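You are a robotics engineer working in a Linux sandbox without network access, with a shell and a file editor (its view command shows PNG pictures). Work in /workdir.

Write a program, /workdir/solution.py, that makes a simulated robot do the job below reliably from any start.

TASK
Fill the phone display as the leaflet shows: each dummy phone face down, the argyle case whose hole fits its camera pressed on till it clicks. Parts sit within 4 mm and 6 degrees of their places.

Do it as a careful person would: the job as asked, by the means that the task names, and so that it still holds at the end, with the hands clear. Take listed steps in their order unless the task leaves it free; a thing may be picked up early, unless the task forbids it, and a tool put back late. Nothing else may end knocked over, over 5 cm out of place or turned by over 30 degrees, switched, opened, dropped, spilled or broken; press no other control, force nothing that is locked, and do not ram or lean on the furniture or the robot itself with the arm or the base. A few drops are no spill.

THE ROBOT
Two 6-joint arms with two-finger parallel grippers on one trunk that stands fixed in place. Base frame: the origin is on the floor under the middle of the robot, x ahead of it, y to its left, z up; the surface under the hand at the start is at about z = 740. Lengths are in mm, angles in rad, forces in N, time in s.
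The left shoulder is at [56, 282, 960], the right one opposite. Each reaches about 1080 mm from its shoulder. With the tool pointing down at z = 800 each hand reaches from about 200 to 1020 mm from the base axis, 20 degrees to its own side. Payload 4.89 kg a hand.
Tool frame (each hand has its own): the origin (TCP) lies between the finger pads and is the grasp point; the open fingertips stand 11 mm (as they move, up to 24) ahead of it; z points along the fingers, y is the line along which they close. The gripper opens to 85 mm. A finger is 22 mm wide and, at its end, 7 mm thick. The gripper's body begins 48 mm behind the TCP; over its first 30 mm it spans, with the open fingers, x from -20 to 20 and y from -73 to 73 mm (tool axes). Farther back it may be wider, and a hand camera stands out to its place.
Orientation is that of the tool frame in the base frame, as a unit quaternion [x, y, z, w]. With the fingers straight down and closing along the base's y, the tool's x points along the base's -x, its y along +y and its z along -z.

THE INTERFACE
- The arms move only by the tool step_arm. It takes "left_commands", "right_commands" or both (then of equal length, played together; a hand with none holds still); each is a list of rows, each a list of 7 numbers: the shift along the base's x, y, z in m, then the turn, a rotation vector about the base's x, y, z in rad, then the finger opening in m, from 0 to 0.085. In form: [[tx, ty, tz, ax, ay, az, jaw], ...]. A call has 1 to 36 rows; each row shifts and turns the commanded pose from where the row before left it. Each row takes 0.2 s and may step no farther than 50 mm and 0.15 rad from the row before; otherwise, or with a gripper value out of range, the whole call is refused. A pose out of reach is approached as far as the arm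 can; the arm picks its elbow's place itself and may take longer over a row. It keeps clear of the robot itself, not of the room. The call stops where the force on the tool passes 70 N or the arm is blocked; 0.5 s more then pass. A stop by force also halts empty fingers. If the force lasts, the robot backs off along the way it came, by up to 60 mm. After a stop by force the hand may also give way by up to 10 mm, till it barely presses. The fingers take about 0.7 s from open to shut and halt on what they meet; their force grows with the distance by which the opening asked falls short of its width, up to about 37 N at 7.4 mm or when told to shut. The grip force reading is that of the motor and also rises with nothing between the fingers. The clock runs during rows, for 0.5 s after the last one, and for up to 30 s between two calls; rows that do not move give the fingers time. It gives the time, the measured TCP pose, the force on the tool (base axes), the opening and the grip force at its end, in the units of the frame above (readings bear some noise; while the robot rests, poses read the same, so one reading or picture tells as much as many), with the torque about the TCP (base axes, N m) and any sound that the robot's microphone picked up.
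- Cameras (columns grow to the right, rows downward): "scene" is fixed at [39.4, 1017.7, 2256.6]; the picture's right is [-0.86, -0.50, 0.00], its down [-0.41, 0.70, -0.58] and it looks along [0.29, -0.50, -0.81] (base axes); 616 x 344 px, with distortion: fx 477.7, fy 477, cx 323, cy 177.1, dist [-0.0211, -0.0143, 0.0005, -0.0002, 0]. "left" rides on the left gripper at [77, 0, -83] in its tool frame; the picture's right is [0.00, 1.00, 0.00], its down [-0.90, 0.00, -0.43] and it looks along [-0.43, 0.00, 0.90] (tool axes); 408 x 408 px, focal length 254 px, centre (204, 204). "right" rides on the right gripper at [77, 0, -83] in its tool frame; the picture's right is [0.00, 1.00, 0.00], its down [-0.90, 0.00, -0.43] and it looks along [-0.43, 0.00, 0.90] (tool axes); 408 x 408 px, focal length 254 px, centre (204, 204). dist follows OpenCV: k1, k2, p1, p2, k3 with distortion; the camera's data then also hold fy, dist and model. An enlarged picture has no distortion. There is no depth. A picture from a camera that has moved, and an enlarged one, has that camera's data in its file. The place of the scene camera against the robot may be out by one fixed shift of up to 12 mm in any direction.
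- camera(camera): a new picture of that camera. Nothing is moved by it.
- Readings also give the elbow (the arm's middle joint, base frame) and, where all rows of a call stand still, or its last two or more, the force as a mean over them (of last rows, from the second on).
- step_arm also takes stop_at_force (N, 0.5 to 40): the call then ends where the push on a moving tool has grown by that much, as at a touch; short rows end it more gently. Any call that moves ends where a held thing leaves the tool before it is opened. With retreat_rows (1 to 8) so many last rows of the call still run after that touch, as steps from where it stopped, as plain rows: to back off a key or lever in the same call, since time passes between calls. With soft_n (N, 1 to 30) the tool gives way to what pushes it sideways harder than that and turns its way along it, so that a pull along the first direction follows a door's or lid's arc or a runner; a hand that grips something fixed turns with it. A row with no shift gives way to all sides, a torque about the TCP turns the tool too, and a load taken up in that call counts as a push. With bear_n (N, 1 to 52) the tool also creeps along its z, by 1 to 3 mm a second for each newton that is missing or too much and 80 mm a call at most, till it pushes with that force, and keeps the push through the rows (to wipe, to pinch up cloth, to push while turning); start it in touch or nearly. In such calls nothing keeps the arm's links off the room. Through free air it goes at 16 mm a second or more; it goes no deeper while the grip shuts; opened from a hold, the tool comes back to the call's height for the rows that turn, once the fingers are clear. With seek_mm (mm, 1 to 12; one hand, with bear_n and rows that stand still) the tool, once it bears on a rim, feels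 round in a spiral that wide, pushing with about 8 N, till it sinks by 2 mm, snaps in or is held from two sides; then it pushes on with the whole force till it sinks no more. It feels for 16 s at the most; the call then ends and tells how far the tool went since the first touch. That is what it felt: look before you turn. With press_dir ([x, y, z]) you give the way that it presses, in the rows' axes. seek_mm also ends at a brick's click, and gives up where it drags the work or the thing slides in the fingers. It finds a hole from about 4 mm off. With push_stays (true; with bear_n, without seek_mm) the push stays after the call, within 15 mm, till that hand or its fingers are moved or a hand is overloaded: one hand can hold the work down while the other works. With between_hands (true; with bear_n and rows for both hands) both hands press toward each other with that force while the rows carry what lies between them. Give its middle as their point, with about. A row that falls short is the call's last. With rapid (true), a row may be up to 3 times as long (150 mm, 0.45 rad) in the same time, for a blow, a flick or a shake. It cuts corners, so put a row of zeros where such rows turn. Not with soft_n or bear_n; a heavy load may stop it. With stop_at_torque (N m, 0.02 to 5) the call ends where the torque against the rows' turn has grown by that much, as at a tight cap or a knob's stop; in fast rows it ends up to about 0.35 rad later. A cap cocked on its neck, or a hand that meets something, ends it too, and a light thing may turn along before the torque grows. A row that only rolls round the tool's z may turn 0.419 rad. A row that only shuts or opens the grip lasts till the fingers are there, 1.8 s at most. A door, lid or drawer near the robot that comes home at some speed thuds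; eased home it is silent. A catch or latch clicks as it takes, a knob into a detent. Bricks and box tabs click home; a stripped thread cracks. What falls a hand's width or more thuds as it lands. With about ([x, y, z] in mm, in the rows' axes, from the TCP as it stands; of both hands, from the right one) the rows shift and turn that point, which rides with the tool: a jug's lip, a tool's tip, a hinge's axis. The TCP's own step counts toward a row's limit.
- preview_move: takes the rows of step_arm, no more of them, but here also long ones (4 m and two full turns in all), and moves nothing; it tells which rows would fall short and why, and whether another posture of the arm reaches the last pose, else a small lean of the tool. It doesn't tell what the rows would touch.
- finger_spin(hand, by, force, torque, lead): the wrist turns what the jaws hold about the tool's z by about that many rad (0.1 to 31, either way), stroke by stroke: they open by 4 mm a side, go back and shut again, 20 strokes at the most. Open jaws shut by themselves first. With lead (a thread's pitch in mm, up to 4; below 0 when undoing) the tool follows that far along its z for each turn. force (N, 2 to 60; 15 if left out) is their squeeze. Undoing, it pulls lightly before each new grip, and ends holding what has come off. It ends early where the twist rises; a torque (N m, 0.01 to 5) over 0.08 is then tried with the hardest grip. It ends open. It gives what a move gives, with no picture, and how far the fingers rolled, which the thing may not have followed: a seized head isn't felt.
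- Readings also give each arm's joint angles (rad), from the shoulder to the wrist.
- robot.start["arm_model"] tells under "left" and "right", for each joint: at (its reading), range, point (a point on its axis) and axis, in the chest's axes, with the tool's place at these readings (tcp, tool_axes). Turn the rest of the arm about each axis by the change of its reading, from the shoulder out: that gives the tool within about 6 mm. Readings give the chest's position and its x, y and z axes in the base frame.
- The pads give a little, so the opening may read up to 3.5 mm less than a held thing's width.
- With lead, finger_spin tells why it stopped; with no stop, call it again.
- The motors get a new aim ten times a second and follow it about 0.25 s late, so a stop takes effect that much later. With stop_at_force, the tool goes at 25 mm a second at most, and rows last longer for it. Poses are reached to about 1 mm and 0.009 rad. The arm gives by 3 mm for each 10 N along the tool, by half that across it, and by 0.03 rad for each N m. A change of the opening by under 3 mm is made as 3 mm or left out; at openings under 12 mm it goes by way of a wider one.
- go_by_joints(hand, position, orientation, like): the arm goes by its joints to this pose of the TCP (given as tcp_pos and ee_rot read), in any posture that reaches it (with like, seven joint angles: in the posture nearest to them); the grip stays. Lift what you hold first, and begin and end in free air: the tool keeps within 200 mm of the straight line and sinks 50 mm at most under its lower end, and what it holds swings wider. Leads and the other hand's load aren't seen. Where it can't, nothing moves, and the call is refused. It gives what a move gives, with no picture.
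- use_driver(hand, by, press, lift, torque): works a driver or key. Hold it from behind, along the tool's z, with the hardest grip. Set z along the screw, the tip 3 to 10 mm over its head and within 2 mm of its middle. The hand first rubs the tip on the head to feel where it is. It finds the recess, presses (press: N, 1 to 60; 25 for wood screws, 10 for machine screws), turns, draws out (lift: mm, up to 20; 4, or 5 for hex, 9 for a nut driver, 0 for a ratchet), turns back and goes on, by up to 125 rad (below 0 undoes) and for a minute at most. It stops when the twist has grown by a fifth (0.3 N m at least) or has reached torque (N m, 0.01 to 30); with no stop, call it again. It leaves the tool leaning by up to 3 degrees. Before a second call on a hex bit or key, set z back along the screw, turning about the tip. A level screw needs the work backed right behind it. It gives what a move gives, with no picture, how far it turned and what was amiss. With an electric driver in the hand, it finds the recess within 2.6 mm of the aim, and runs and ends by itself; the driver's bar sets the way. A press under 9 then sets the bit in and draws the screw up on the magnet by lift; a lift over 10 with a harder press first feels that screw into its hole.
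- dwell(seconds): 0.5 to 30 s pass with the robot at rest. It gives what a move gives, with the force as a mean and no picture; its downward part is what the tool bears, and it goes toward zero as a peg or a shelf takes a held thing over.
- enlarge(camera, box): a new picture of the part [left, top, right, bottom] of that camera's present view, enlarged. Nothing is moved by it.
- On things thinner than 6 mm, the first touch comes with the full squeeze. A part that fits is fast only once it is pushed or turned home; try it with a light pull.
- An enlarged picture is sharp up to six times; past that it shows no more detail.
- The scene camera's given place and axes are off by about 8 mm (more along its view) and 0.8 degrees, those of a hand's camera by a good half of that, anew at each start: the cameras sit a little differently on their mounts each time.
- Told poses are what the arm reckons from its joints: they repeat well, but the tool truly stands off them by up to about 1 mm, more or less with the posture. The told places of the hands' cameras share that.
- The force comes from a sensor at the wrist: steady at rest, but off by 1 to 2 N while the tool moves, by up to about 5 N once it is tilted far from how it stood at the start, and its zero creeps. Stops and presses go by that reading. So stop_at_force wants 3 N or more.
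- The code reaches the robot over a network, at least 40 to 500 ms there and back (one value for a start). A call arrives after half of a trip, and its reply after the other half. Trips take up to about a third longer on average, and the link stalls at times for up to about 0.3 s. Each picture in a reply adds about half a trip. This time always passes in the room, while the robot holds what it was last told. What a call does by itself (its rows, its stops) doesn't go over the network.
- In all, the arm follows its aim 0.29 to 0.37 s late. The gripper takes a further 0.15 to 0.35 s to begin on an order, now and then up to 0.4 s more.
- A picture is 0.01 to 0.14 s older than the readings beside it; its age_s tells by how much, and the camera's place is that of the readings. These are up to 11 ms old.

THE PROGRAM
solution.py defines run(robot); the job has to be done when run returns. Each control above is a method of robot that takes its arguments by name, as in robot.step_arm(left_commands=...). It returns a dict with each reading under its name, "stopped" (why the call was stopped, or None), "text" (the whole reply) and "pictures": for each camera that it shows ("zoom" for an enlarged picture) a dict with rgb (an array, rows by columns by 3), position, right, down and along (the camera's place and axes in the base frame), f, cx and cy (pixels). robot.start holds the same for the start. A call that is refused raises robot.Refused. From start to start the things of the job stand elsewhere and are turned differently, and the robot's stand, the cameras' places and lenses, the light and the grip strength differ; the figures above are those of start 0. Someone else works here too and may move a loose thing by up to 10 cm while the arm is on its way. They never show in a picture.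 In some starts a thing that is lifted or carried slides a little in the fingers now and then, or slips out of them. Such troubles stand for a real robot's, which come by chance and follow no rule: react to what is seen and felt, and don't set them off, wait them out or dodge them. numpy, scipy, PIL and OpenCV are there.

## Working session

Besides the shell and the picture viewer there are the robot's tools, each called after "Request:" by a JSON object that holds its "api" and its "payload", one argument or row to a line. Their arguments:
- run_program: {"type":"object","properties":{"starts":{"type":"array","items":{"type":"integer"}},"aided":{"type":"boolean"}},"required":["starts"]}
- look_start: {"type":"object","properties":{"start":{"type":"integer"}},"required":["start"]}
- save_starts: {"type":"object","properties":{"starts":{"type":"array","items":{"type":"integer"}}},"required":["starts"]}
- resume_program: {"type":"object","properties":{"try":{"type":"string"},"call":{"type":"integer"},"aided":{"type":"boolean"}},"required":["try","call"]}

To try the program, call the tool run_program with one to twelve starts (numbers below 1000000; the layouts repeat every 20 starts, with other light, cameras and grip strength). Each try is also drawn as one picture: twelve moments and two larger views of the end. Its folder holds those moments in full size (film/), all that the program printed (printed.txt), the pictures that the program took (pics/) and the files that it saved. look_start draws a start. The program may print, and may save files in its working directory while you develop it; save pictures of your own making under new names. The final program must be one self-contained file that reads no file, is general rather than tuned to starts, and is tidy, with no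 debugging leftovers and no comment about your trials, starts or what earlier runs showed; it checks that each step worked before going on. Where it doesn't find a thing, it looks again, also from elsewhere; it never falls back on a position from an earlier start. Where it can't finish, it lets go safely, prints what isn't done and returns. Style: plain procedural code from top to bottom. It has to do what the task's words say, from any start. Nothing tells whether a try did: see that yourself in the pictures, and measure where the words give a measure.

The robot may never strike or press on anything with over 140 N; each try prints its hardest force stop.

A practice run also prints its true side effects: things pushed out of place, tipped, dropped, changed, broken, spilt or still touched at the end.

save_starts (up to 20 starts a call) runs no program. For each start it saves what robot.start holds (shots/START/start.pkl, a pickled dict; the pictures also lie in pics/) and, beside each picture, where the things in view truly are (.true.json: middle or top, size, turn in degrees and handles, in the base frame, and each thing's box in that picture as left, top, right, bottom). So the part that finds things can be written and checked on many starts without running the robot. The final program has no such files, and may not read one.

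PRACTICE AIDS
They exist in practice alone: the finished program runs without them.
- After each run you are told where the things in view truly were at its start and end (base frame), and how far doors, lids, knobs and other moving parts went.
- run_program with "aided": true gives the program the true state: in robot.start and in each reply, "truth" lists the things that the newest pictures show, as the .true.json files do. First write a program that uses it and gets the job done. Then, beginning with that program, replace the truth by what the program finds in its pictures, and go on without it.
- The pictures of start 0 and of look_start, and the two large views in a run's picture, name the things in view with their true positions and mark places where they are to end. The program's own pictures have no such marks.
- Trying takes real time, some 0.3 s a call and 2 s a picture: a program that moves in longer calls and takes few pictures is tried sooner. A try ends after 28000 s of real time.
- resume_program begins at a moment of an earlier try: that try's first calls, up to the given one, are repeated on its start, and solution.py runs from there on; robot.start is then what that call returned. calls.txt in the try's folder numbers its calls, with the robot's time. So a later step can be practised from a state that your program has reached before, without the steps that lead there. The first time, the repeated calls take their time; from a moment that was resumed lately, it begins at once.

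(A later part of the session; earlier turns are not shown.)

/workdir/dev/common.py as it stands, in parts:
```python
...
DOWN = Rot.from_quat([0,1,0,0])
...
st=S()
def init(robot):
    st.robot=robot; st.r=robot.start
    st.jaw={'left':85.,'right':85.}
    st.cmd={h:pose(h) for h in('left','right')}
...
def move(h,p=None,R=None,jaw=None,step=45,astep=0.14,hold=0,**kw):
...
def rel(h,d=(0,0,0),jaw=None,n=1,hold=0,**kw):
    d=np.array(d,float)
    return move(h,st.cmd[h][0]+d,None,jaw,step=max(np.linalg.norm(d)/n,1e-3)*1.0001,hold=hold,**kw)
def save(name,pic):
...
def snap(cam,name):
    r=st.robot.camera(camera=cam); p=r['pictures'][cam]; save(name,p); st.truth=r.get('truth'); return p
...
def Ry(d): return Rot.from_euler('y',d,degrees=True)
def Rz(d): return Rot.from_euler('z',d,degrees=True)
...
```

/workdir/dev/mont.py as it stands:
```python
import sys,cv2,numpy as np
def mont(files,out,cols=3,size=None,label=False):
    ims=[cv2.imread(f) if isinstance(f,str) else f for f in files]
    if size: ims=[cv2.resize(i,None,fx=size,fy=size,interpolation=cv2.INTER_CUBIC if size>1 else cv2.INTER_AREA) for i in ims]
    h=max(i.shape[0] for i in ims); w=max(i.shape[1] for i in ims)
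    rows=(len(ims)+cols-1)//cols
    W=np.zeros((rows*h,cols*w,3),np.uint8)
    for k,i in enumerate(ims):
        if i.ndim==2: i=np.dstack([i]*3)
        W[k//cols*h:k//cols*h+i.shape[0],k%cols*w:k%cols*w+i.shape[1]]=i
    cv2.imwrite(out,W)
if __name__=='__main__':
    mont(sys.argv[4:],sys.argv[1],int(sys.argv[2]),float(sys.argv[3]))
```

```bash
cd /workdir; sed -i 's/step=max(np.linalg.norm(d)\/n,1e-3)\*1.0001/step=min(45,max(np.linalg.norm(d)\/n,1e-3)*1.0001)/' dev/common.py solution.py; grep -n -A22 "#####" runs/007_start9/printed.txt | sed "s/dummy phone//; s/argyle case//; s/left //; s/TRUTH {'name': //; s/'//g" | cut -c1-170
```

```text
43:##### grey 0
44-[ 403 -103  830] 71.3 [403.0, -102.3, 829.9] [-0.   -0.11  2.86] F [1.2, -0.4, -0.6] T [0.07, 0.18, 0.0] w 74.0 0.1  []
45-[ 403 -103  771] 72.7 [403.2, -102.5, 770.5] [-0.11  0.    2.86] F [-0.1, -0.5, 0.1] T [0.07, -0.01, 0.02] w 74.0 0.1  []
46-[ 403. -103.  771.] 75.0 [403.2, -102.5, 770.7] [-0.11  0.    2.86] F [0.1, -0.1, 0.1] T [0.02, 0.01, 0.01] w 58.0 44.4  []
47-[ 403 -103  820] 76.2 [403.0, -102.3, 819.6] [-0.11  0.    2.86] F [0.1, 0.0, -0.9] T [0.01, 0.03, 0.0] w 58.0 44.6  []
48-[580 285 820] 79.2 [579.7, 285.8, 819.7] [ 0.11 -0.11 -0.  ] F [0.4, -0.7, -0.7] T [0.1, 0.05, 0.02] w 58.0 44.9  []
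49-[581.5 283.5 797. ] 81.0 [581.5, 284.1, 797.4] [ 0.23 -0.23 -0.  ] F [0.6, -0.5, 0.0] T [0.08, 0.09, 0.01] w 58.0 44.0  []
50-   white , centre: [580.0, 285.0, 764.0], yaw: -90.0, tilt: 0, foot_top_z: [757.0, 771.0]}
51-   small grey , centre: [581.0, 284.0, 781.0], yaw: -90.0, tilt: 0, foot_top_z: [774.0, 788.0]}
52-[581.5 283.5 794. ] 82.7 [581.6, 284.0, 793.7] [ 0.23 -0.11 -0.  ] F [0.2, -0.5, 0.4] T [0.07, 0.04, 0.0] w 58.0 44.6  []
53-   white , centre: [580.0, 285.0, 764.0], yaw: -90.0, tilt: 0, foot_top_z: [757.0, 771.0]}
54-   small grey , centre: [581.0, 284.0, 778.0], yaw: -90.0, tilt: 0, foot_top_z: [771.0, 784.0]}
55-[581.5 283.5 791. ] 84.1 [581.5, 283.8, 790.7] [ 0.23 -0.23 -0.  ] F [0.4, -0.6, 0.0] T [0.09, 0.06, 0.01] w 58.0 43.8  []
56-   white , centre: [580.0, 285.0, 764.0], yaw: -90.0, tilt: 0, foot_top_z: [757.0, 771.0]}
57-   small grey , centre: [581.0, 284.0, 774.0], yaw: -90.0, tilt: 0, foot_top_z: [768.0, 781.0]}
58-[581.5 283.5 788. ] 85.5 [581.1, 284.1, 788.4] [0.34 0.23 0.  ] F [-1.3, 0.6, 2.5] T [0.1, 0.18, -0.01] w 58.0 44.9  []
59-   white , centre: [580.0, 285.0, 764.0], yaw: -90.0, tilt: 0, foot_top_z: [757.0, 771.0]}
60-   small grey , centre: [581.0, 284.0, 772.0], yaw: -90.0, tilt: 1, foot_top_z: [765.0, 779.0]}
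61-[581.5 283.5 785. ] 86.9 [581.3, 284.0, 788.2] [0.34 0.23 0.12] F [-3.2, 1.5, 7.9] T [0.16, 0.28, 0.03] w 58.0 44.3  []
62-   white , centre: [580.0, 285.0, 764.0], yaw: -90.0, tilt: 0, foot_top_z: [757.0, 771.0]}
63-   small grey , centre: [581.0, 284.0, 772.0], yaw: -90.0, tilt: 1, foot_top_z: [765.0, 779.0]}
64-[581.5 283.5 782. ] 88.4 [581.6, 284.1, 782.2] [ 0.11 -0.23 -0.  ] F [0.2, -0.5, -0.1] T [0.07, 0.04, 0.0] w 58.0 44.3  []
65-   white , centre: [581.0, 284.0, 764.0], yaw: -90.0, tilt: 0, foot_top_z: [757.0, 771.0]}
```

Request:
{"api": "run_program", "payload": {
  "starts": [9],
  "aided": true
}}

```text
start 9: the program ran to its end; ended at 171 s after 142 calls; force stops 0; side effects: none; picture: runs/008_start9/film.png
truly, at the start (base frame, mm): white dummy phone middle [403.0, 247.0, 755.0], turned -87.0 degrees; gold dummy phone middle [313.0, 539.0, 752.0], turned 179.0 degrees; black dummy phone middle [403.0, 161.0, 755.0], turned -92.0 degrees; green dummy phone middle [403.0, 419.0, 755.0], turned -93.0 degrees; red dummy phone middle [403.0, 333.0, 755.0], turned -89.0 degrees; small grey argyle case middle [403.0, -103.0, 754.0], turned -87.0 degrees; small blue argyle case middle [382.0, -310.0, 754.0], turned 165.0 degrees; small pink argyle case middle [403.0, 69.0, 754.0], turned -92.0 degrees; small purple argyle case middle [403.0, -189.0, 754.0], turned -91.0 degrees; small clear argyle case middle [403.0, -17.0, 754.0], turned -88.0 degrees; leaflet middle [790.0, 115.0, 873.0], turned -90.0 degrees; phone display middle [573.0, 115.0, 755.0], turned -90.0 degrees; phone work mat middle [495.0, 115.0, 744.0], turned -90.0 degrees; purple t-shirt middle [818.0, -468.0, 784.0], its own corners (two of the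 hem, then the upper outer ends) [[912.0, -460.0, 743.0], [808.0, -487.0, 742.0], [899.0, -339.0, 752.0], [887.0, -527.0, 741.0]], the middle of its top edge [708.0, -436.0, 744.0], 12% lying open
truly, at the end (base frame, mm): gold dummy phone middle [313.0, 539.0, 752.0], turned 179.0 degrees; black dummy phone middle [581.0, 114.0, 764.0], turned -90.0 degrees; green dummy phone middle [581.0, 29.0, 764.0], turned -90.0 degrees; red dummy phone middle [581.0, -55.0, 764.0], turned -90.0 degrees; small grey argyle case middle [581.0, 284.0, 764.0], turned -90.0 degrees; small blue argyle case middle [382.0, -310.0, 754.0], turned 165.0 degrees; small pink argyle case middle [581.0, 114.0, 764.0], turned -90.0 degrees; small purple argyle case middle [581.0, 29.0, 764.0], turned -90.0 degrees; small clear argyle case middle [581.0, -55.0, 764.0], turned -90.0 degrees; phone work mat middle [495.0, 115.0, 744.0], turned -90.0 degrees; phone display middle [574.0, 115.0, 755.0], turned -90.0 degrees; leaflet middle [790.0, 115.0, 873.0], turned -90.0 degrees
] left 151.3 [402.6, -17.1, 820.0] [-0.12 -0.11  2.06] F [-0.2, 0.4, -1.0] T [-0.07, -0.02, 0.0] w 58.0 44.8  []
[580 -55 820] left 153.3 [580.7, -54.7, 819.9] [-0.11 -0.   -0.11] F [0.5, -0.3, -0.7] T [0.02, 0.08, 0.0] w 58.0 44.6  []
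[581.5 -56.5 797. ] left 155.2 [581.9, -56.5, 796.6] [-0.11 -0.11 -0.11] F [0.4, -0.2, 0.0] T [0.03, 0.08, 0.01] w 58.0 44.1  []
   TRUTH {'name': 'red dummy phone', 'centre': [581.0, -55.0, 764.0], 'yaw': -90.0, 'tilt': 0, 'foot_top_z': [757.0, 771.0]}
   TRUTH {'name': 'small clear argyle case', 'centre': [582.0, -57.0, 780.0], 'yaw': -90.0, 'tilt': 0, 'foot_top_z': [774.0, 787.0]}
[581.5 -56.5 787. ] left 157.6 [581.7, -56.2, 789.0] [ 0.11  0.11 -0.11] F [0.0, -0.3, -0.2] T [0.08, 0.01, 0.03] w 58.0 44.7 stopped in row 5 ( []
[581.5 -56.5 789. ] left 159.0 [581.7, -56.2, 789.0] [ 0.11  0.11 -0.11] F [-0.1, -0.6, -0.2] T [0.09, 0.0, 0.02] w 70.8 0.0  []
   TRUTH {'name': 'red dummy phone', 'centre': [581.0, -55.0, 764.0], 'yaw': -90.0, 'tilt': 0, 'foot_top_z': [757.0, 771.0]}
   TRUTH {'name': 'small clear argyle case', 'centre': [581.0, -55.0, 765.0], 'yaw': -90.0, 'tilt': 0, 'foot_top_z': [759.0, 771.0]}
[580 -55 805] left 160.2 [580.2, -55.3, 804.7] [ 0.11  0.11 -0.11] F [-0.1, -0.7, -0.4] T [0.09, 0.0, 0.0] w 70.8 0.1  []
[580. -55. 805.] left 162.0 [580.0, -55.2, 805.2] [ 0.11  0.11 -0.11] F [-0.1, -1.0, -1.0] T [0.13, 0.0, 0.01] w 20.0 0.0  []
[580. -55. 793.] left 164.1 [580.1, -55.4, 795.4] [ 0.11  0.11 -0.11] F [0.2, 0.3, 0.5] T [-0.04, 0.02, 0.02] w 20.0 0.0 stopped in row 6 ( []
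[580.  -55.  795.4] left 168.2 [581.2, -56.5, 793.0] [ 0.   -0.23 -0.11] F [-6.5, 2.2, 36.3] T [0.11, 0.28, 0.04] w 18.8 4.5  ['heard: snap']
   TRUTH {'name': 'red dummy phone', 'centre': [581.0, -55.0, 764.0], 'yaw': -90.0, 'tilt': 0, 'foot_top_z': [757.0, 771.0]}
   TRUTH {'name': 'small clear argyle case', 'centre': [581.0, -55.0, 764.0], 'yaw': -90.0, 'tilt': 0, 'foot_top_z': [757.0, 770.0]}
[580.  -55.  855.4] left 169.5 [580.4, -55.1, 835.4] [-0.11 -0.34 -0.11] F [0.0, -0.3, -0.9] T [0.03, 0.0, -0.01] w 20.4 0.0 stopped in row 2 ( []
   TRUTH {'name': 'red dummy phone', 'centre': [581.0, -55.0, 764.0], 'yaw': -90.0, 'tilt': 0, 'foot_top_z': [757.0, 771.0]}
   TRUTH {'name': 'small clear argyle case', 'centre': [581.0, -55.0, 764.0], 'yaw': -90.0, 'tilt': 0, 'foot_top_z': [757.0, 770.0]}
[500 -55 850] left 171.2 [500.3, -55.2, 850.1] [-0.11 -0.34 -0.11] F [0.3, -0.5, -0.3] T [0.08, 0.04, 0.01] w 20.4 0.0  []
drift [ 0.3 -0.2  0.1]
```

```bash
cd /workdir/runs/008_start9; sed -n '/##### pink/,/##### clear/p' printed.txt | sed "s/dummy phone//; s/argyle case//; s/left //; s/TRUTH {'name': //; s/'//g" | cut -c1-330 | grep -v "^\[ *403";  python3 ../../dev/mont.py /tmp/m.png 4 1 white_h.png white_l.png white_p.png grey_hz.png clear_m.png clear_hz.png clear_lz.png clear_p.png
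```

```text
##### pink 1
[580 115 820] 109.4 [580.5, 114.4, 820.4] [ 0.   -0.23 -0.11] F [-0.5, -1.1, -0.3] T [0.16, -0.07, 0.0] w 58.0 44.0  []
[581.5 113.5 797. ] 111.2 [581.9, 113.4, 797.7] [ 0.   -0.23 -0.11] F [0.1, -0.2, -0.1] T [0.03, 0.02, 0.01] w 58.0 43.8  []
   black , centre: [580.0, 115.0, 764.0], yaw: -90.0, tilt: 0, foot_top_z: [757.0, 771.0]}
   small pink , centre: [582.0, 114.0, 781.0], yaw: -90.0, tilt: 0, foot_top_z: [774.0, 787.0]}
[581.5 113.5 787. ] 113.7 [581.6, 114.0, 789.5] [ 0.23  0.   -0.11] F [0.0, -0.5, -0.5] T [0.06, 0.02, 0.01] w 58.0 44.6 stopped in row 5 ( []
[581.5 113.5 789.5] 117.3 [581.3, 114.8, 780.7] [-1.38  0.    0.11] F [-1.2, 0.2, 2.3] T [0.14, -0.04, -0.02] w 58.0 44.3 stopped in row 4 ( [the left tool went since the first touch: [-0.5, 1.0, -8.6], heard: snap]
solution.py:31: RuntimeWarning: invalid value encountered in divide
  u=d/np.linalg.norm(d); st.cmd[h]=(p0+u*((pose(h)[0]-p0)@u),R)
   black , centre: [581.0, 114.0, 765.0], yaw: -90.0, tilt: 1, foot_top_z: [757.0, 772.0]}
   small pink , centre: [581.0, 114.0, 764.0], yaw: -90.0, tilt: 1, foot_top_z: [757.0, 772.0]}
[581.3 114.8 780.7] 119.0 [581.3, 114.8, 780.7] [-1.38  0.    0.11] F [0.3, -0.4, -0.5] T [0.06, 0.06, 0.02] w 70.8 0.0  []
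[581.3 114.8 840.7] 120.3 [581.5, 114.7, 840.2] [-1.38  0.    0.11] F [-0.4, 0.5, -1.0] T [-0.07, -0.05, 0.01] w 70.8 0.0  []
   black , centre: [581.0, 114.0, 764.0], yaw: -90.0, tilt: 0, foot_top_z: [757.0, 771.0]}
   small pink , centre: [581.0, 114.0, 764.0], yaw: -90.0, tilt: 0, foot_top_z: [757.0, 770.0]}
[500 115 850] 121.9 [500.5, 114.8, 849.5] [-0.11  0.    0.11] F [0.1, -0.4, 0.1] T [0.07, 0.02, 0.0] w 70.8 0.1  []
drift [ 0.5 -0.2 -0.5]
##### purple 2
[580  30 820] 131.9 [580.3, 30.3, 820.8] [-0.    0.23 -0.34] F [0.1, -0.8, -0.8] T [0.12, 0.01, 0.02] w 58.0 44.3  []
[581.5  28.5 797. ] 133.7 [581.5, 28.7, 797.1] [-0.    0.23 -0.34] F [0.8, -0.7, 0.0] T [0.09, 0.13, 0.01] w 58.0 43.9  []
   green , centre: [580.0, 30.0, 764.0], yaw: -90.0, tilt: 0, foot_top_z: [757.0, 771.0]}
   small purple , centre: [581.0, 29.0, 780.0], yaw: -90.0, tilt: 0, foot_top_z: [773.0, 787.0]}
[581.5  28.5 787. ] 136.1 [581.2, 29.0, 789.4] [-0.    0.34 -0.34] F [-0.2, -0.4, 0.7] T [0.11, 0.06, 0.01] w 58.0 44.3 stopped in row 5 ( []
[581.5  28.5 789.4] 139.4 [581.1, 29.3, 778.4] [0.   0.   0.11] F [0.0, -1.5, 32.9] T [0.11, 0.01, -0.03] w 58.0 44.3  [heard: snap]
   green , centre: [581.0, 29.0, 764.0], yaw: -90.0, tilt: 0, foot_top_z: [757.0, 771.0]}
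   small purple , centre: [581.0, 29.0, 764.0], yaw: -90.0, tilt: 0, foot_top_z: [757.0, 770.0]}
[581.1  29.3 778.4] 141.9 [581.1, 29.3, 778.6] [0.   0.   0.11] F [-0.3, -0.6, 0.1] T [0.07, -0.04, 0.02] w 70.8 0.1  []
[581.1  29.3 838.4] 143.2 [577.2, 30.7, 823.4] [0.46 0.8  0.12] F [0.7, 0.1, -0.4] T [-0.03, 0.12, -0.01] w 70.8 0.0  []
   green , centre: [581.0, 29.0, 764.0], yaw: -90.0, tilt: 0, foot_top_z: [757.0, 771.0]}
   small purple , centre: [581.0, 29.0, 764.0], yaw: -90.0, tilt: 0, foot_top_z: [757.0, 770.0]}
[500  30 850] 144.8 [496.4, 31.4, 834.8] [0.46 0.8  0.12] F [1.2, -0.6, -0.2] T [0.09, 0.17, 0.01] w 70.8 0.1  []
drift [ -3.6   1.4 -15.2]
##### clear 3
```

View /tmp/m.png

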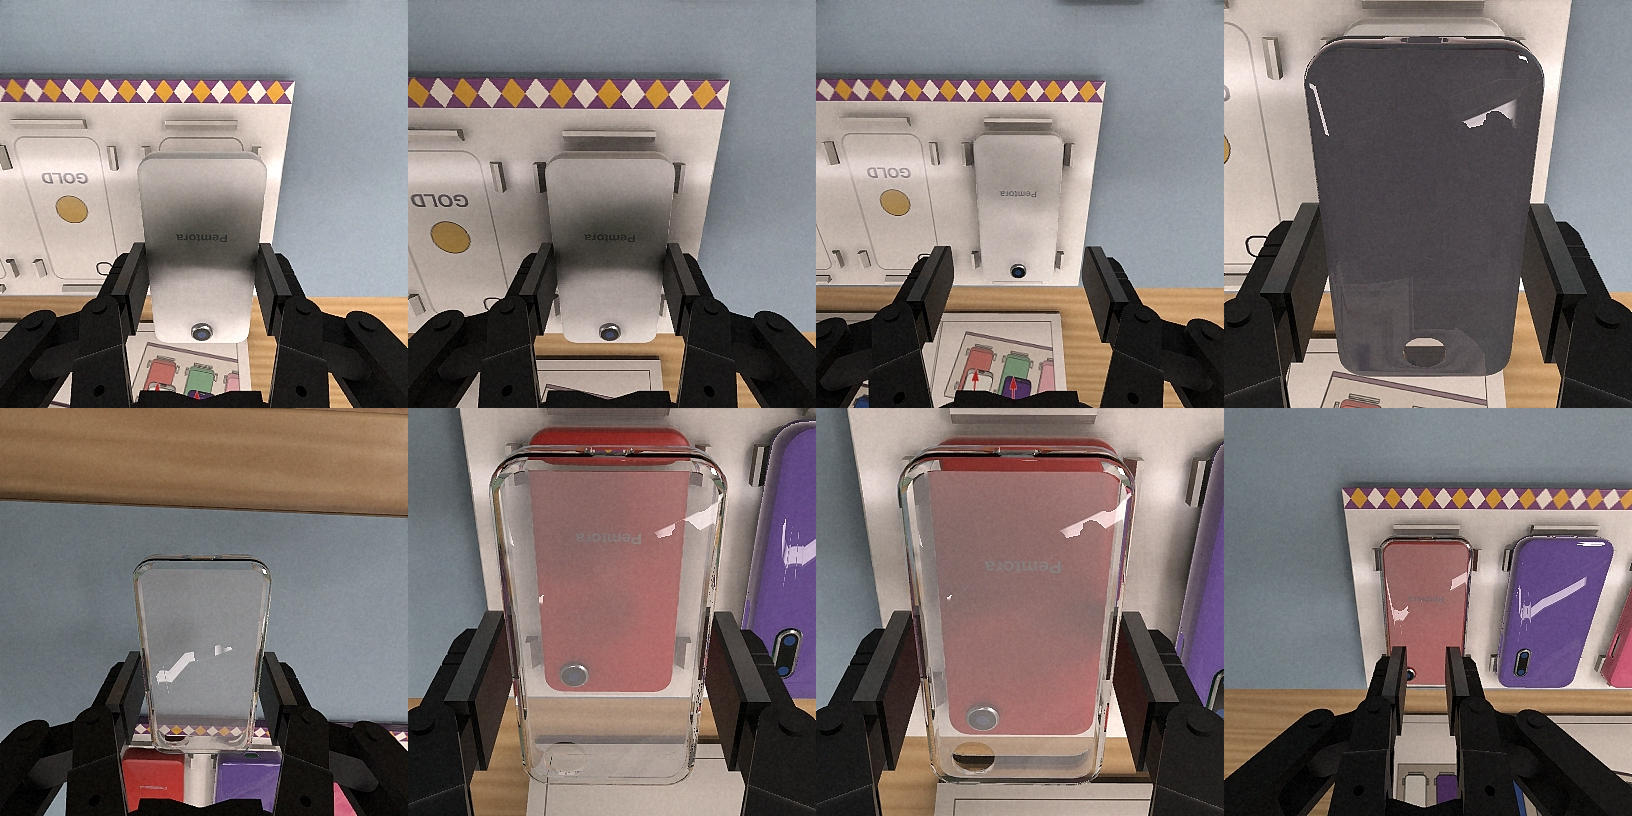

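```bash
cd /workdir; grep -A0 "855.4" runs/008_start9/printed.txt | head -2; cat dev/common.py > solution.py; cat >> solution.py <<'E'
import re
def prevpath(h,poses):
    p0,R0=st.cmd[h]; rows=[]
    for p,R in poses:
        rows.append([*map(float,(np.array(p)-p0)/1000),*map(float,(R*R0.inv()).as_rotvec()),0.072]); p0,R0=np.array(p,float),R
    return st.robot.preview_move(**{h+'_commands':rows})['text']
def run(robot):
    init(robot)
    move('right',[450,-480,1100],DOWN)
    move('left',[450,480,1100],DOWN)
    for h,sg in(('left',1),('right',-1)):
      for yaw in(0,90,-90):
        for y in (200,280,360,440,520,600,680):
            R=Rz(yaw)*DOWN
            P=[((450,sg*y,900),R),((400,sg*y,765),R)]+[((x,sg*y,765),R) for x in range(390,170,-10)]
            t=prevpath(h,P)
            m=re.search(r'rows? (\d+)',t)
            print(h,yaw,y,'first bad x',P[int(m.group(1))-1][0][0] if m else None,t[28:260] if yaw==0 and y in(360,600) else t[t.find('('):][:60])
    for x,y in[(280,400),(280,550),(250,500),(300,480)]:
        for t in (0,10,20,30):
            print(x,y,t,prevpath('left',[((450,y,900),Ry(t)*DOWN),((x,y,850),Ry(t)*DOWN),((x,y,765),Ry(t)*DOWN)])[:200])
    for y in (350,400,450,480): print('right',y,prevpath('right',[((450,0,1000),DOWN),((290,y,900),DOWN),((290,y,765),DOWN)])[:200])
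    snap('scene','sc')
E
```

```text
[580.  -55.  855.4] left 169.5 [580.4, -55.1, 835.4] [-0.11 -0.34 -0.11] F [0.0, -0.3, -0.9] T [0.03, 0.0, -0.01] w 20.4 0.0 stopped in row 2 ( []
```

Request:
{"api": "run_program", "payload": {
  "starts": [1],
  "aided": true
}}

```text
start 1: the program ran to its end; ended at 24 s after 65 calls; force stops 0; side effects: none; picture: runs/009_start1/film.png
truly, at the start (base frame, mm): white dummy phone middle [303.0, 247.0, 755.0], turned -87.0 degrees; gold dummy phone middle [293.0, 580.0, 752.0], turned 121.0 degrees; black dummy phone middle [303.0, 161.0, 755.0], turned -92.0 degrees; green dummy phone middle [303.0, 419.0, 755.0], turned -93.0 degrees; red dummy phone middle [282.0, 346.0, 755.0], turned -89.0 degrees; small grey argyle case middle [303.0, -103.0, 754.0], turned -87.0 degrees; small blue argyle case middle [290.0, -293.0, 754.0], turned -134.0 degrees; small pink argyle case middle [303.0, 69.0, 754.0], turned -92.0 degrees; small purple argyle case middle [303.0, -189.0, 754.0], turned -91.0 degrees; small clear argyle case middle [303.0, -17.0, 754.0], turned -88.0 degrees; leaflet middle [690.0, 115.0, 873.0], turned -90.0 degrees; phone display middle [473.0, 115.0, 755.0], turned -90.0 degrees; phone work mat middle [395.0, 115.0, 744.0], turned -90.0 degrees; blue polishing cloth middle [659.0, 624.0, 758.0], its own corners [[599.0, 697.0, 749.0], [637.0, 615.0, 741.0], [646.0, 569.0, 744.0], [712.0, 704.0, 741.0]], 26% lying open
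truly, at the end (base frame, mm): white dummy phone middle [303.0, 247.0, 755.0], turned -87.0 degrees; gold dummy phone middle [293.0, 580.0, 752.0], turned 121.0 degrees; black dummy phone middle [303.0, 161.0, 755.0], turned -92.0 degrees; green dummy phone middle [303.0, 419.0, 755.0], turned -93.0 degrees; red dummy phone middle [282.0, 346.0, 755.0], turned -89.0 degrees; small grey argyle case middle [303.0, -103.0, 754.0], turned -87.0 degrees; small blue argyle case middle [290.0, -293.0, 754.0], turned -134.0 degrees; small pink argyle case middle [303.0, 69.0, 754.0], turned -92.0 degrees; small purple argyle case middle [303.0, -189.0, 754.0], turned -91.0 degrees; small clear argyle case middle [303.0, -17.0, 754.0], turned -88.0 degrees; purple t-shirt middle [718.0, -468.0, 784.0], its own corners (two of the hem, then the upper outer ends) [[812.0, -460.0, 743.0], [708.0, -487.0, 742.0], [799.0, -339.0, 752.0], [787.0, -527.0, 741.0]], the middle of its top edge [608.0, -436.0, 744.0], 12% lying open; blue polishing cloth middle [659.0, 624.0, 758.0], its own corners [[599.0, 697.0, 749.0], [637.0, 615.0, 741.0], [646.0, 569.0, 744.0], [712.0, 704.0, 741.0]], 26% lying open
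0: the arm would meet the robot's body; short by 8.0 m
right -90 440 first bad x 330 (row 9: the arm would meet the robot's body; short by 4.0 mm
right -90 520 first bad x 310 (row 11: the arm would meet the robot's body; short by 5.0 m
right -90 600 first bad x 260 (row 16: the arm would meet the robot's body; short by 8.0 m
right -90 680 first bad x None h
280 400 0 left hand would fall short: row 3 (row 3: the arm would meet the robot's body; short by 86.0 mm and 0.0 rad; another posture of the arm reaches the last pose)
280 400 10 left hand would fall short: row 3 (row 3: the arm would meet the robot's body; short by 27.0 mm and 0.0 rad; no clear posture reaches the last pose from here; it does with the tool turned by [-0.175, 
280 400 20 every row is in reach
280 400 30 every row is in reach
280 550 0 left hand would fall short: row 3 (row 3: the arm would meet the robot's body; short by 50.0 mm and 0.0 rad; no clear posture reaches the last pose from here; it does with the tool turned by [-0.262, 
280 550 10 every row is in reach
280 550 20 every row is in reach
280 550 30 every row is in reach
250 500 0 left hand would fall short: row 2, 3 (row 2: the arm would meet the robot's body; short by 16.0 mm and 0.0 rad; another posture of the arm reaches the last pose)
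250 500 10 left hand would fall short: row 3 (row 3: the arm would meet the robot's body; short by 56.0 mm and 0.0 rad; no clear posture reaches the last pose from here; it does with the tool turned by [-0.262, 
250 500 20 every row is in reach
250 500 30 every row is in reach
300 480 0 left hand would fall short: row 3 (row 3: the arm would meet the robot's body; short by 62.0 mm and 0.0 rad; no clear posture reaches the last pose from here; it does with the tool turned by [-0.192, 
300 480 10 every row is in reach
300 480 20 every row is in reach
300 480 30 every row is in reach
right 350 right hand would fall short: row 3 (row 3: the arm would meet the other arm; short by 121.0 mm and 0.0 rad; another posture of the arm reaches the last pose)
right 400 right hand would fall short: row 3 (row 3: the arm would meet the other arm; short by 4.0 mm and 0.0 rad; no clear posture reaches the last pose from here; it does with the tool turned by [0.192, 0.19
right 450 every row is in reach
right 480 right hand would fall short: row 2, 3 (row 2: joint 3 at its end (1 is at the shoulder); short by 25.0 mm and 0.0 rad; no clear posture reaches the last pose from here; it does with the tool turned by
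```

```bash
cd /workdir; cat runs/009_start1/printed.txt | cut -c1-230
```

```text
[ 450 -480 1100] right 2.6 [449.9, -479.7, 1099.6] [ 0.34 -0.11 -0.  ] F [1.0, 0.4, 0.2] T [-0.05, 0.16, -0.01] w 85.0 0.0  []
[ 450  480 1100] left 4.5 [449.0, 479.6, 1100.1] [-0.11 -0.23  0.  ] F [0.7, 0.1, -0.4] T [0.0, 0.09, -0.01] w 85.0 0.0  []
left 0 200 first bad x 220 (row 20: the arm would meet the robot's body; short by 4.0 m
left 0 280 first bad x 290 (row 13: the arm would meet the robot's body; short by 6.0 m
left 0 360 first bad x 320 row 10, 11, 12, 13, 14, 15, 16, 17, 18, 19, 20, 21, 22, 23, 24 (row 10: the arm would meet the robot's body; short by 8.0 mm and 0.0 rad; no clear posture reaches the last pose from here)
left 0 440 first bad x 330 (row 9: the arm would meet the robot's body; short by 4.0 mm
left 0 520 first bad x 310 (row 11: the arm would meet the robot's body; short by 6.0 m
left 0 600 first bad x 260 row 16, 17, 18, 19, 20, 21, 22, 23, 24 (row 16: the arm would meet the robot's body; short by 8.0 mm and 0.0 rad; another posture of the arm reaches the last pose)
left 0 680 first bad x None h
left 90 200 first bad x 230 (row 19: the arm would meet the robot's body; short by 6.0 m
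left 90 280 first bad x 290 (row 13: the arm would meet the robot's body; short by 6.0 m
left 90 360 first bad x 320 (row 10: the arm would meet the robot's body; short by 9.0 m
left 90 440 first bad x 330 (row 9: the arm would meet the robot's body; short by 4.0 mm
left 90 520 first bad x 310 (row 11: the arm would meet the robot's body; short by 6.0 m
left 90 600 first bad x 260 (row 16: the arm would meet the robot's body; short by 8.0 m
left 90 680 first bad x None h
left -90 200 first bad x 230 (row 19: the arm would meet the robot's body; short by 6.0 m
left -90 280 first bad x 290 (row 13: the arm would meet the robot's body; short by 6.0 m
left -90 360 first bad x 320 (row 10: the arm would meet the robot's body; short by 8.0 m
left -90 440 first bad x 330 (row 9: the arm would meet the robot's body; short by 4.0 mm
left -90 520 first bad x 310 (row 11: the arm would meet the robot's body; short by 6.0 m
left -90 600 first bad x 260 (row 16: the arm would meet the robot's body; short by 8.0 m
left -90 680 first bad x 200 (row 22: joint 6 at its end (1 is at the shoulder); short by
right 0 200 first bad x 220 (row 20: the arm would meet the robot's body; short by 4.0 m
right 0 280 first bad x 290 (row 13: the arm would meet the robot's body; short by 6.0 m
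right 0 360 first bad x 320  row 10, 11, 12, 13, 14, 15, 16, 17, 18, 19, 20, 21, 22, 23, 24 (row 10: the arm would meet the robot's body; short by 8.0 mm and 0.0 rad; no clear posture reaches the last pose from here)
right 0 440 first bad x 330 (row 9: the arm would meet the robot's body; short by 4.0 mm
right 0 520 first bad x 310 (row 11: the arm would meet the robot's body; short by 5.0 m
right 0 600 first bad x 260  row 16, 17, 18, 19, 20, 21, 22, 23, 24 (row 16: the arm would meet the robot's body; short by 6.0 mm and 0.0 rad; another posture of the arm reaches the last pose)
right 0 680 first bad x None h
right 90 200 first bad x 230 (row 19: the arm would meet the robot's body; short by 5.0 m
right 90 280 first bad x 290 (row 13: the arm would meet the robot's body; short by 6.0 m
right 90 360 first bad x 320 (row 10: the arm would meet the robot's body; short by 8.0 m
right 90 440 first bad x 330 (row 9: the arm would meet the robot's body; short by 4.0 mm
right 90 520 first bad x 310 (row 11: the arm would meet the robot's body; short by 5.0 m
right 90 600 first bad x 260 (row 16: the arm would meet the robot's body; short by 6.0 m
right 90 680 first bad x 200 (row 22: joint 6 at its end (1 is at the shoulder); short by
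right -90 200 first bad x 230 (row 19: the arm would meet the robot's body; short by 5.0 m
right -90 280 first bad x 290 (row 13: the arm would meet the robot's body; short by 6.0 m
right -90 360 first bad x 320 (row 10: the arm would meet the robot's body; short by 8.0 m
right -90 440 first bad x 330 (row 9: the arm would meet the robot's body; short by 4.0 mm
right -90 520 first bad x 310 (row 11: the arm would meet the robot's body; short by 5.0 m
right -90 600 first bad x 260 (row 16: the arm would meet the robot's body; short by 8.0 m
right -90 680 first bad x None h
280 400 0 left hand would fall short: row 3 (row 3: the arm would meet the robot's body; short by 86.0 mm and 0.0 rad; another posture of the arm reaches the last pose)
280 400 10 left hand would fall short: row 3 (row 3: the arm would meet the robot's body; short by 27.0 mm and 0.0 rad; no clear posture reaches the last pose from here; it does with the tool turned by [-0.175, 
280 400 20 every row is in reach
280 400 30 every row is in reach
280 550 0 left hand would fall short: row 3 (row 3: the arm would meet the robot's body; short by 50.0 mm and 0.0 rad; no clear posture reaches the last pose from here; it does with the tool turned by [-0.262, 
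280 550 10 every row is in reach
280 550 20 every row is in reach
280 550 30 every row is in reach
250 500 0 left hand would fall short: row 2, 3 (row 2: the arm would meet the robot's body; short by 16.0 mm and 0.0 rad; another posture of the arm reaches the last pose)
250 500 10 left hand would fall short: row 3 (row 3: the arm would meet the robot's body; short by 56.0 mm and 0.0 rad; no clear posture reaches the last pose from here; it does with the tool turned by [-0.262, 
250 500 20 every row is in reach
250 500 30 every row is in reach
300 480 0 left hand would fall short: row 3 (row 3: the arm would meet the robot's body; short by 62.0 mm and 0.0 rad; no clear posture reaches the last pose from here; it does with the tool turned by [-0.192, 
300 480 10 every row is in reach
300 480 20 every row is in reach
300 480 30 every row is in reach
right 350 right hand would fall short: row 3 (row 3: the arm would meet the other arm; short by 121.0 mm and 0.0 rad; another posture of the arm reaches the last pose)
right 400 right hand would fall short: row 3 (row 3: the arm would meet the other arm; short by 4.0 mm and 0.0 rad; no clear posture reaches the last pose from here; it does with the tool turned by [0.192, 0.19
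right 450 every row is in reach
right 480 right hand would fall short: row 2, 3 (row 2: joint 3 at its end (1 is at the shoulder); short by 25.0 mm and 0.0 rad; no clear posture reaches the last pose from here; it does with the tool turned by
```

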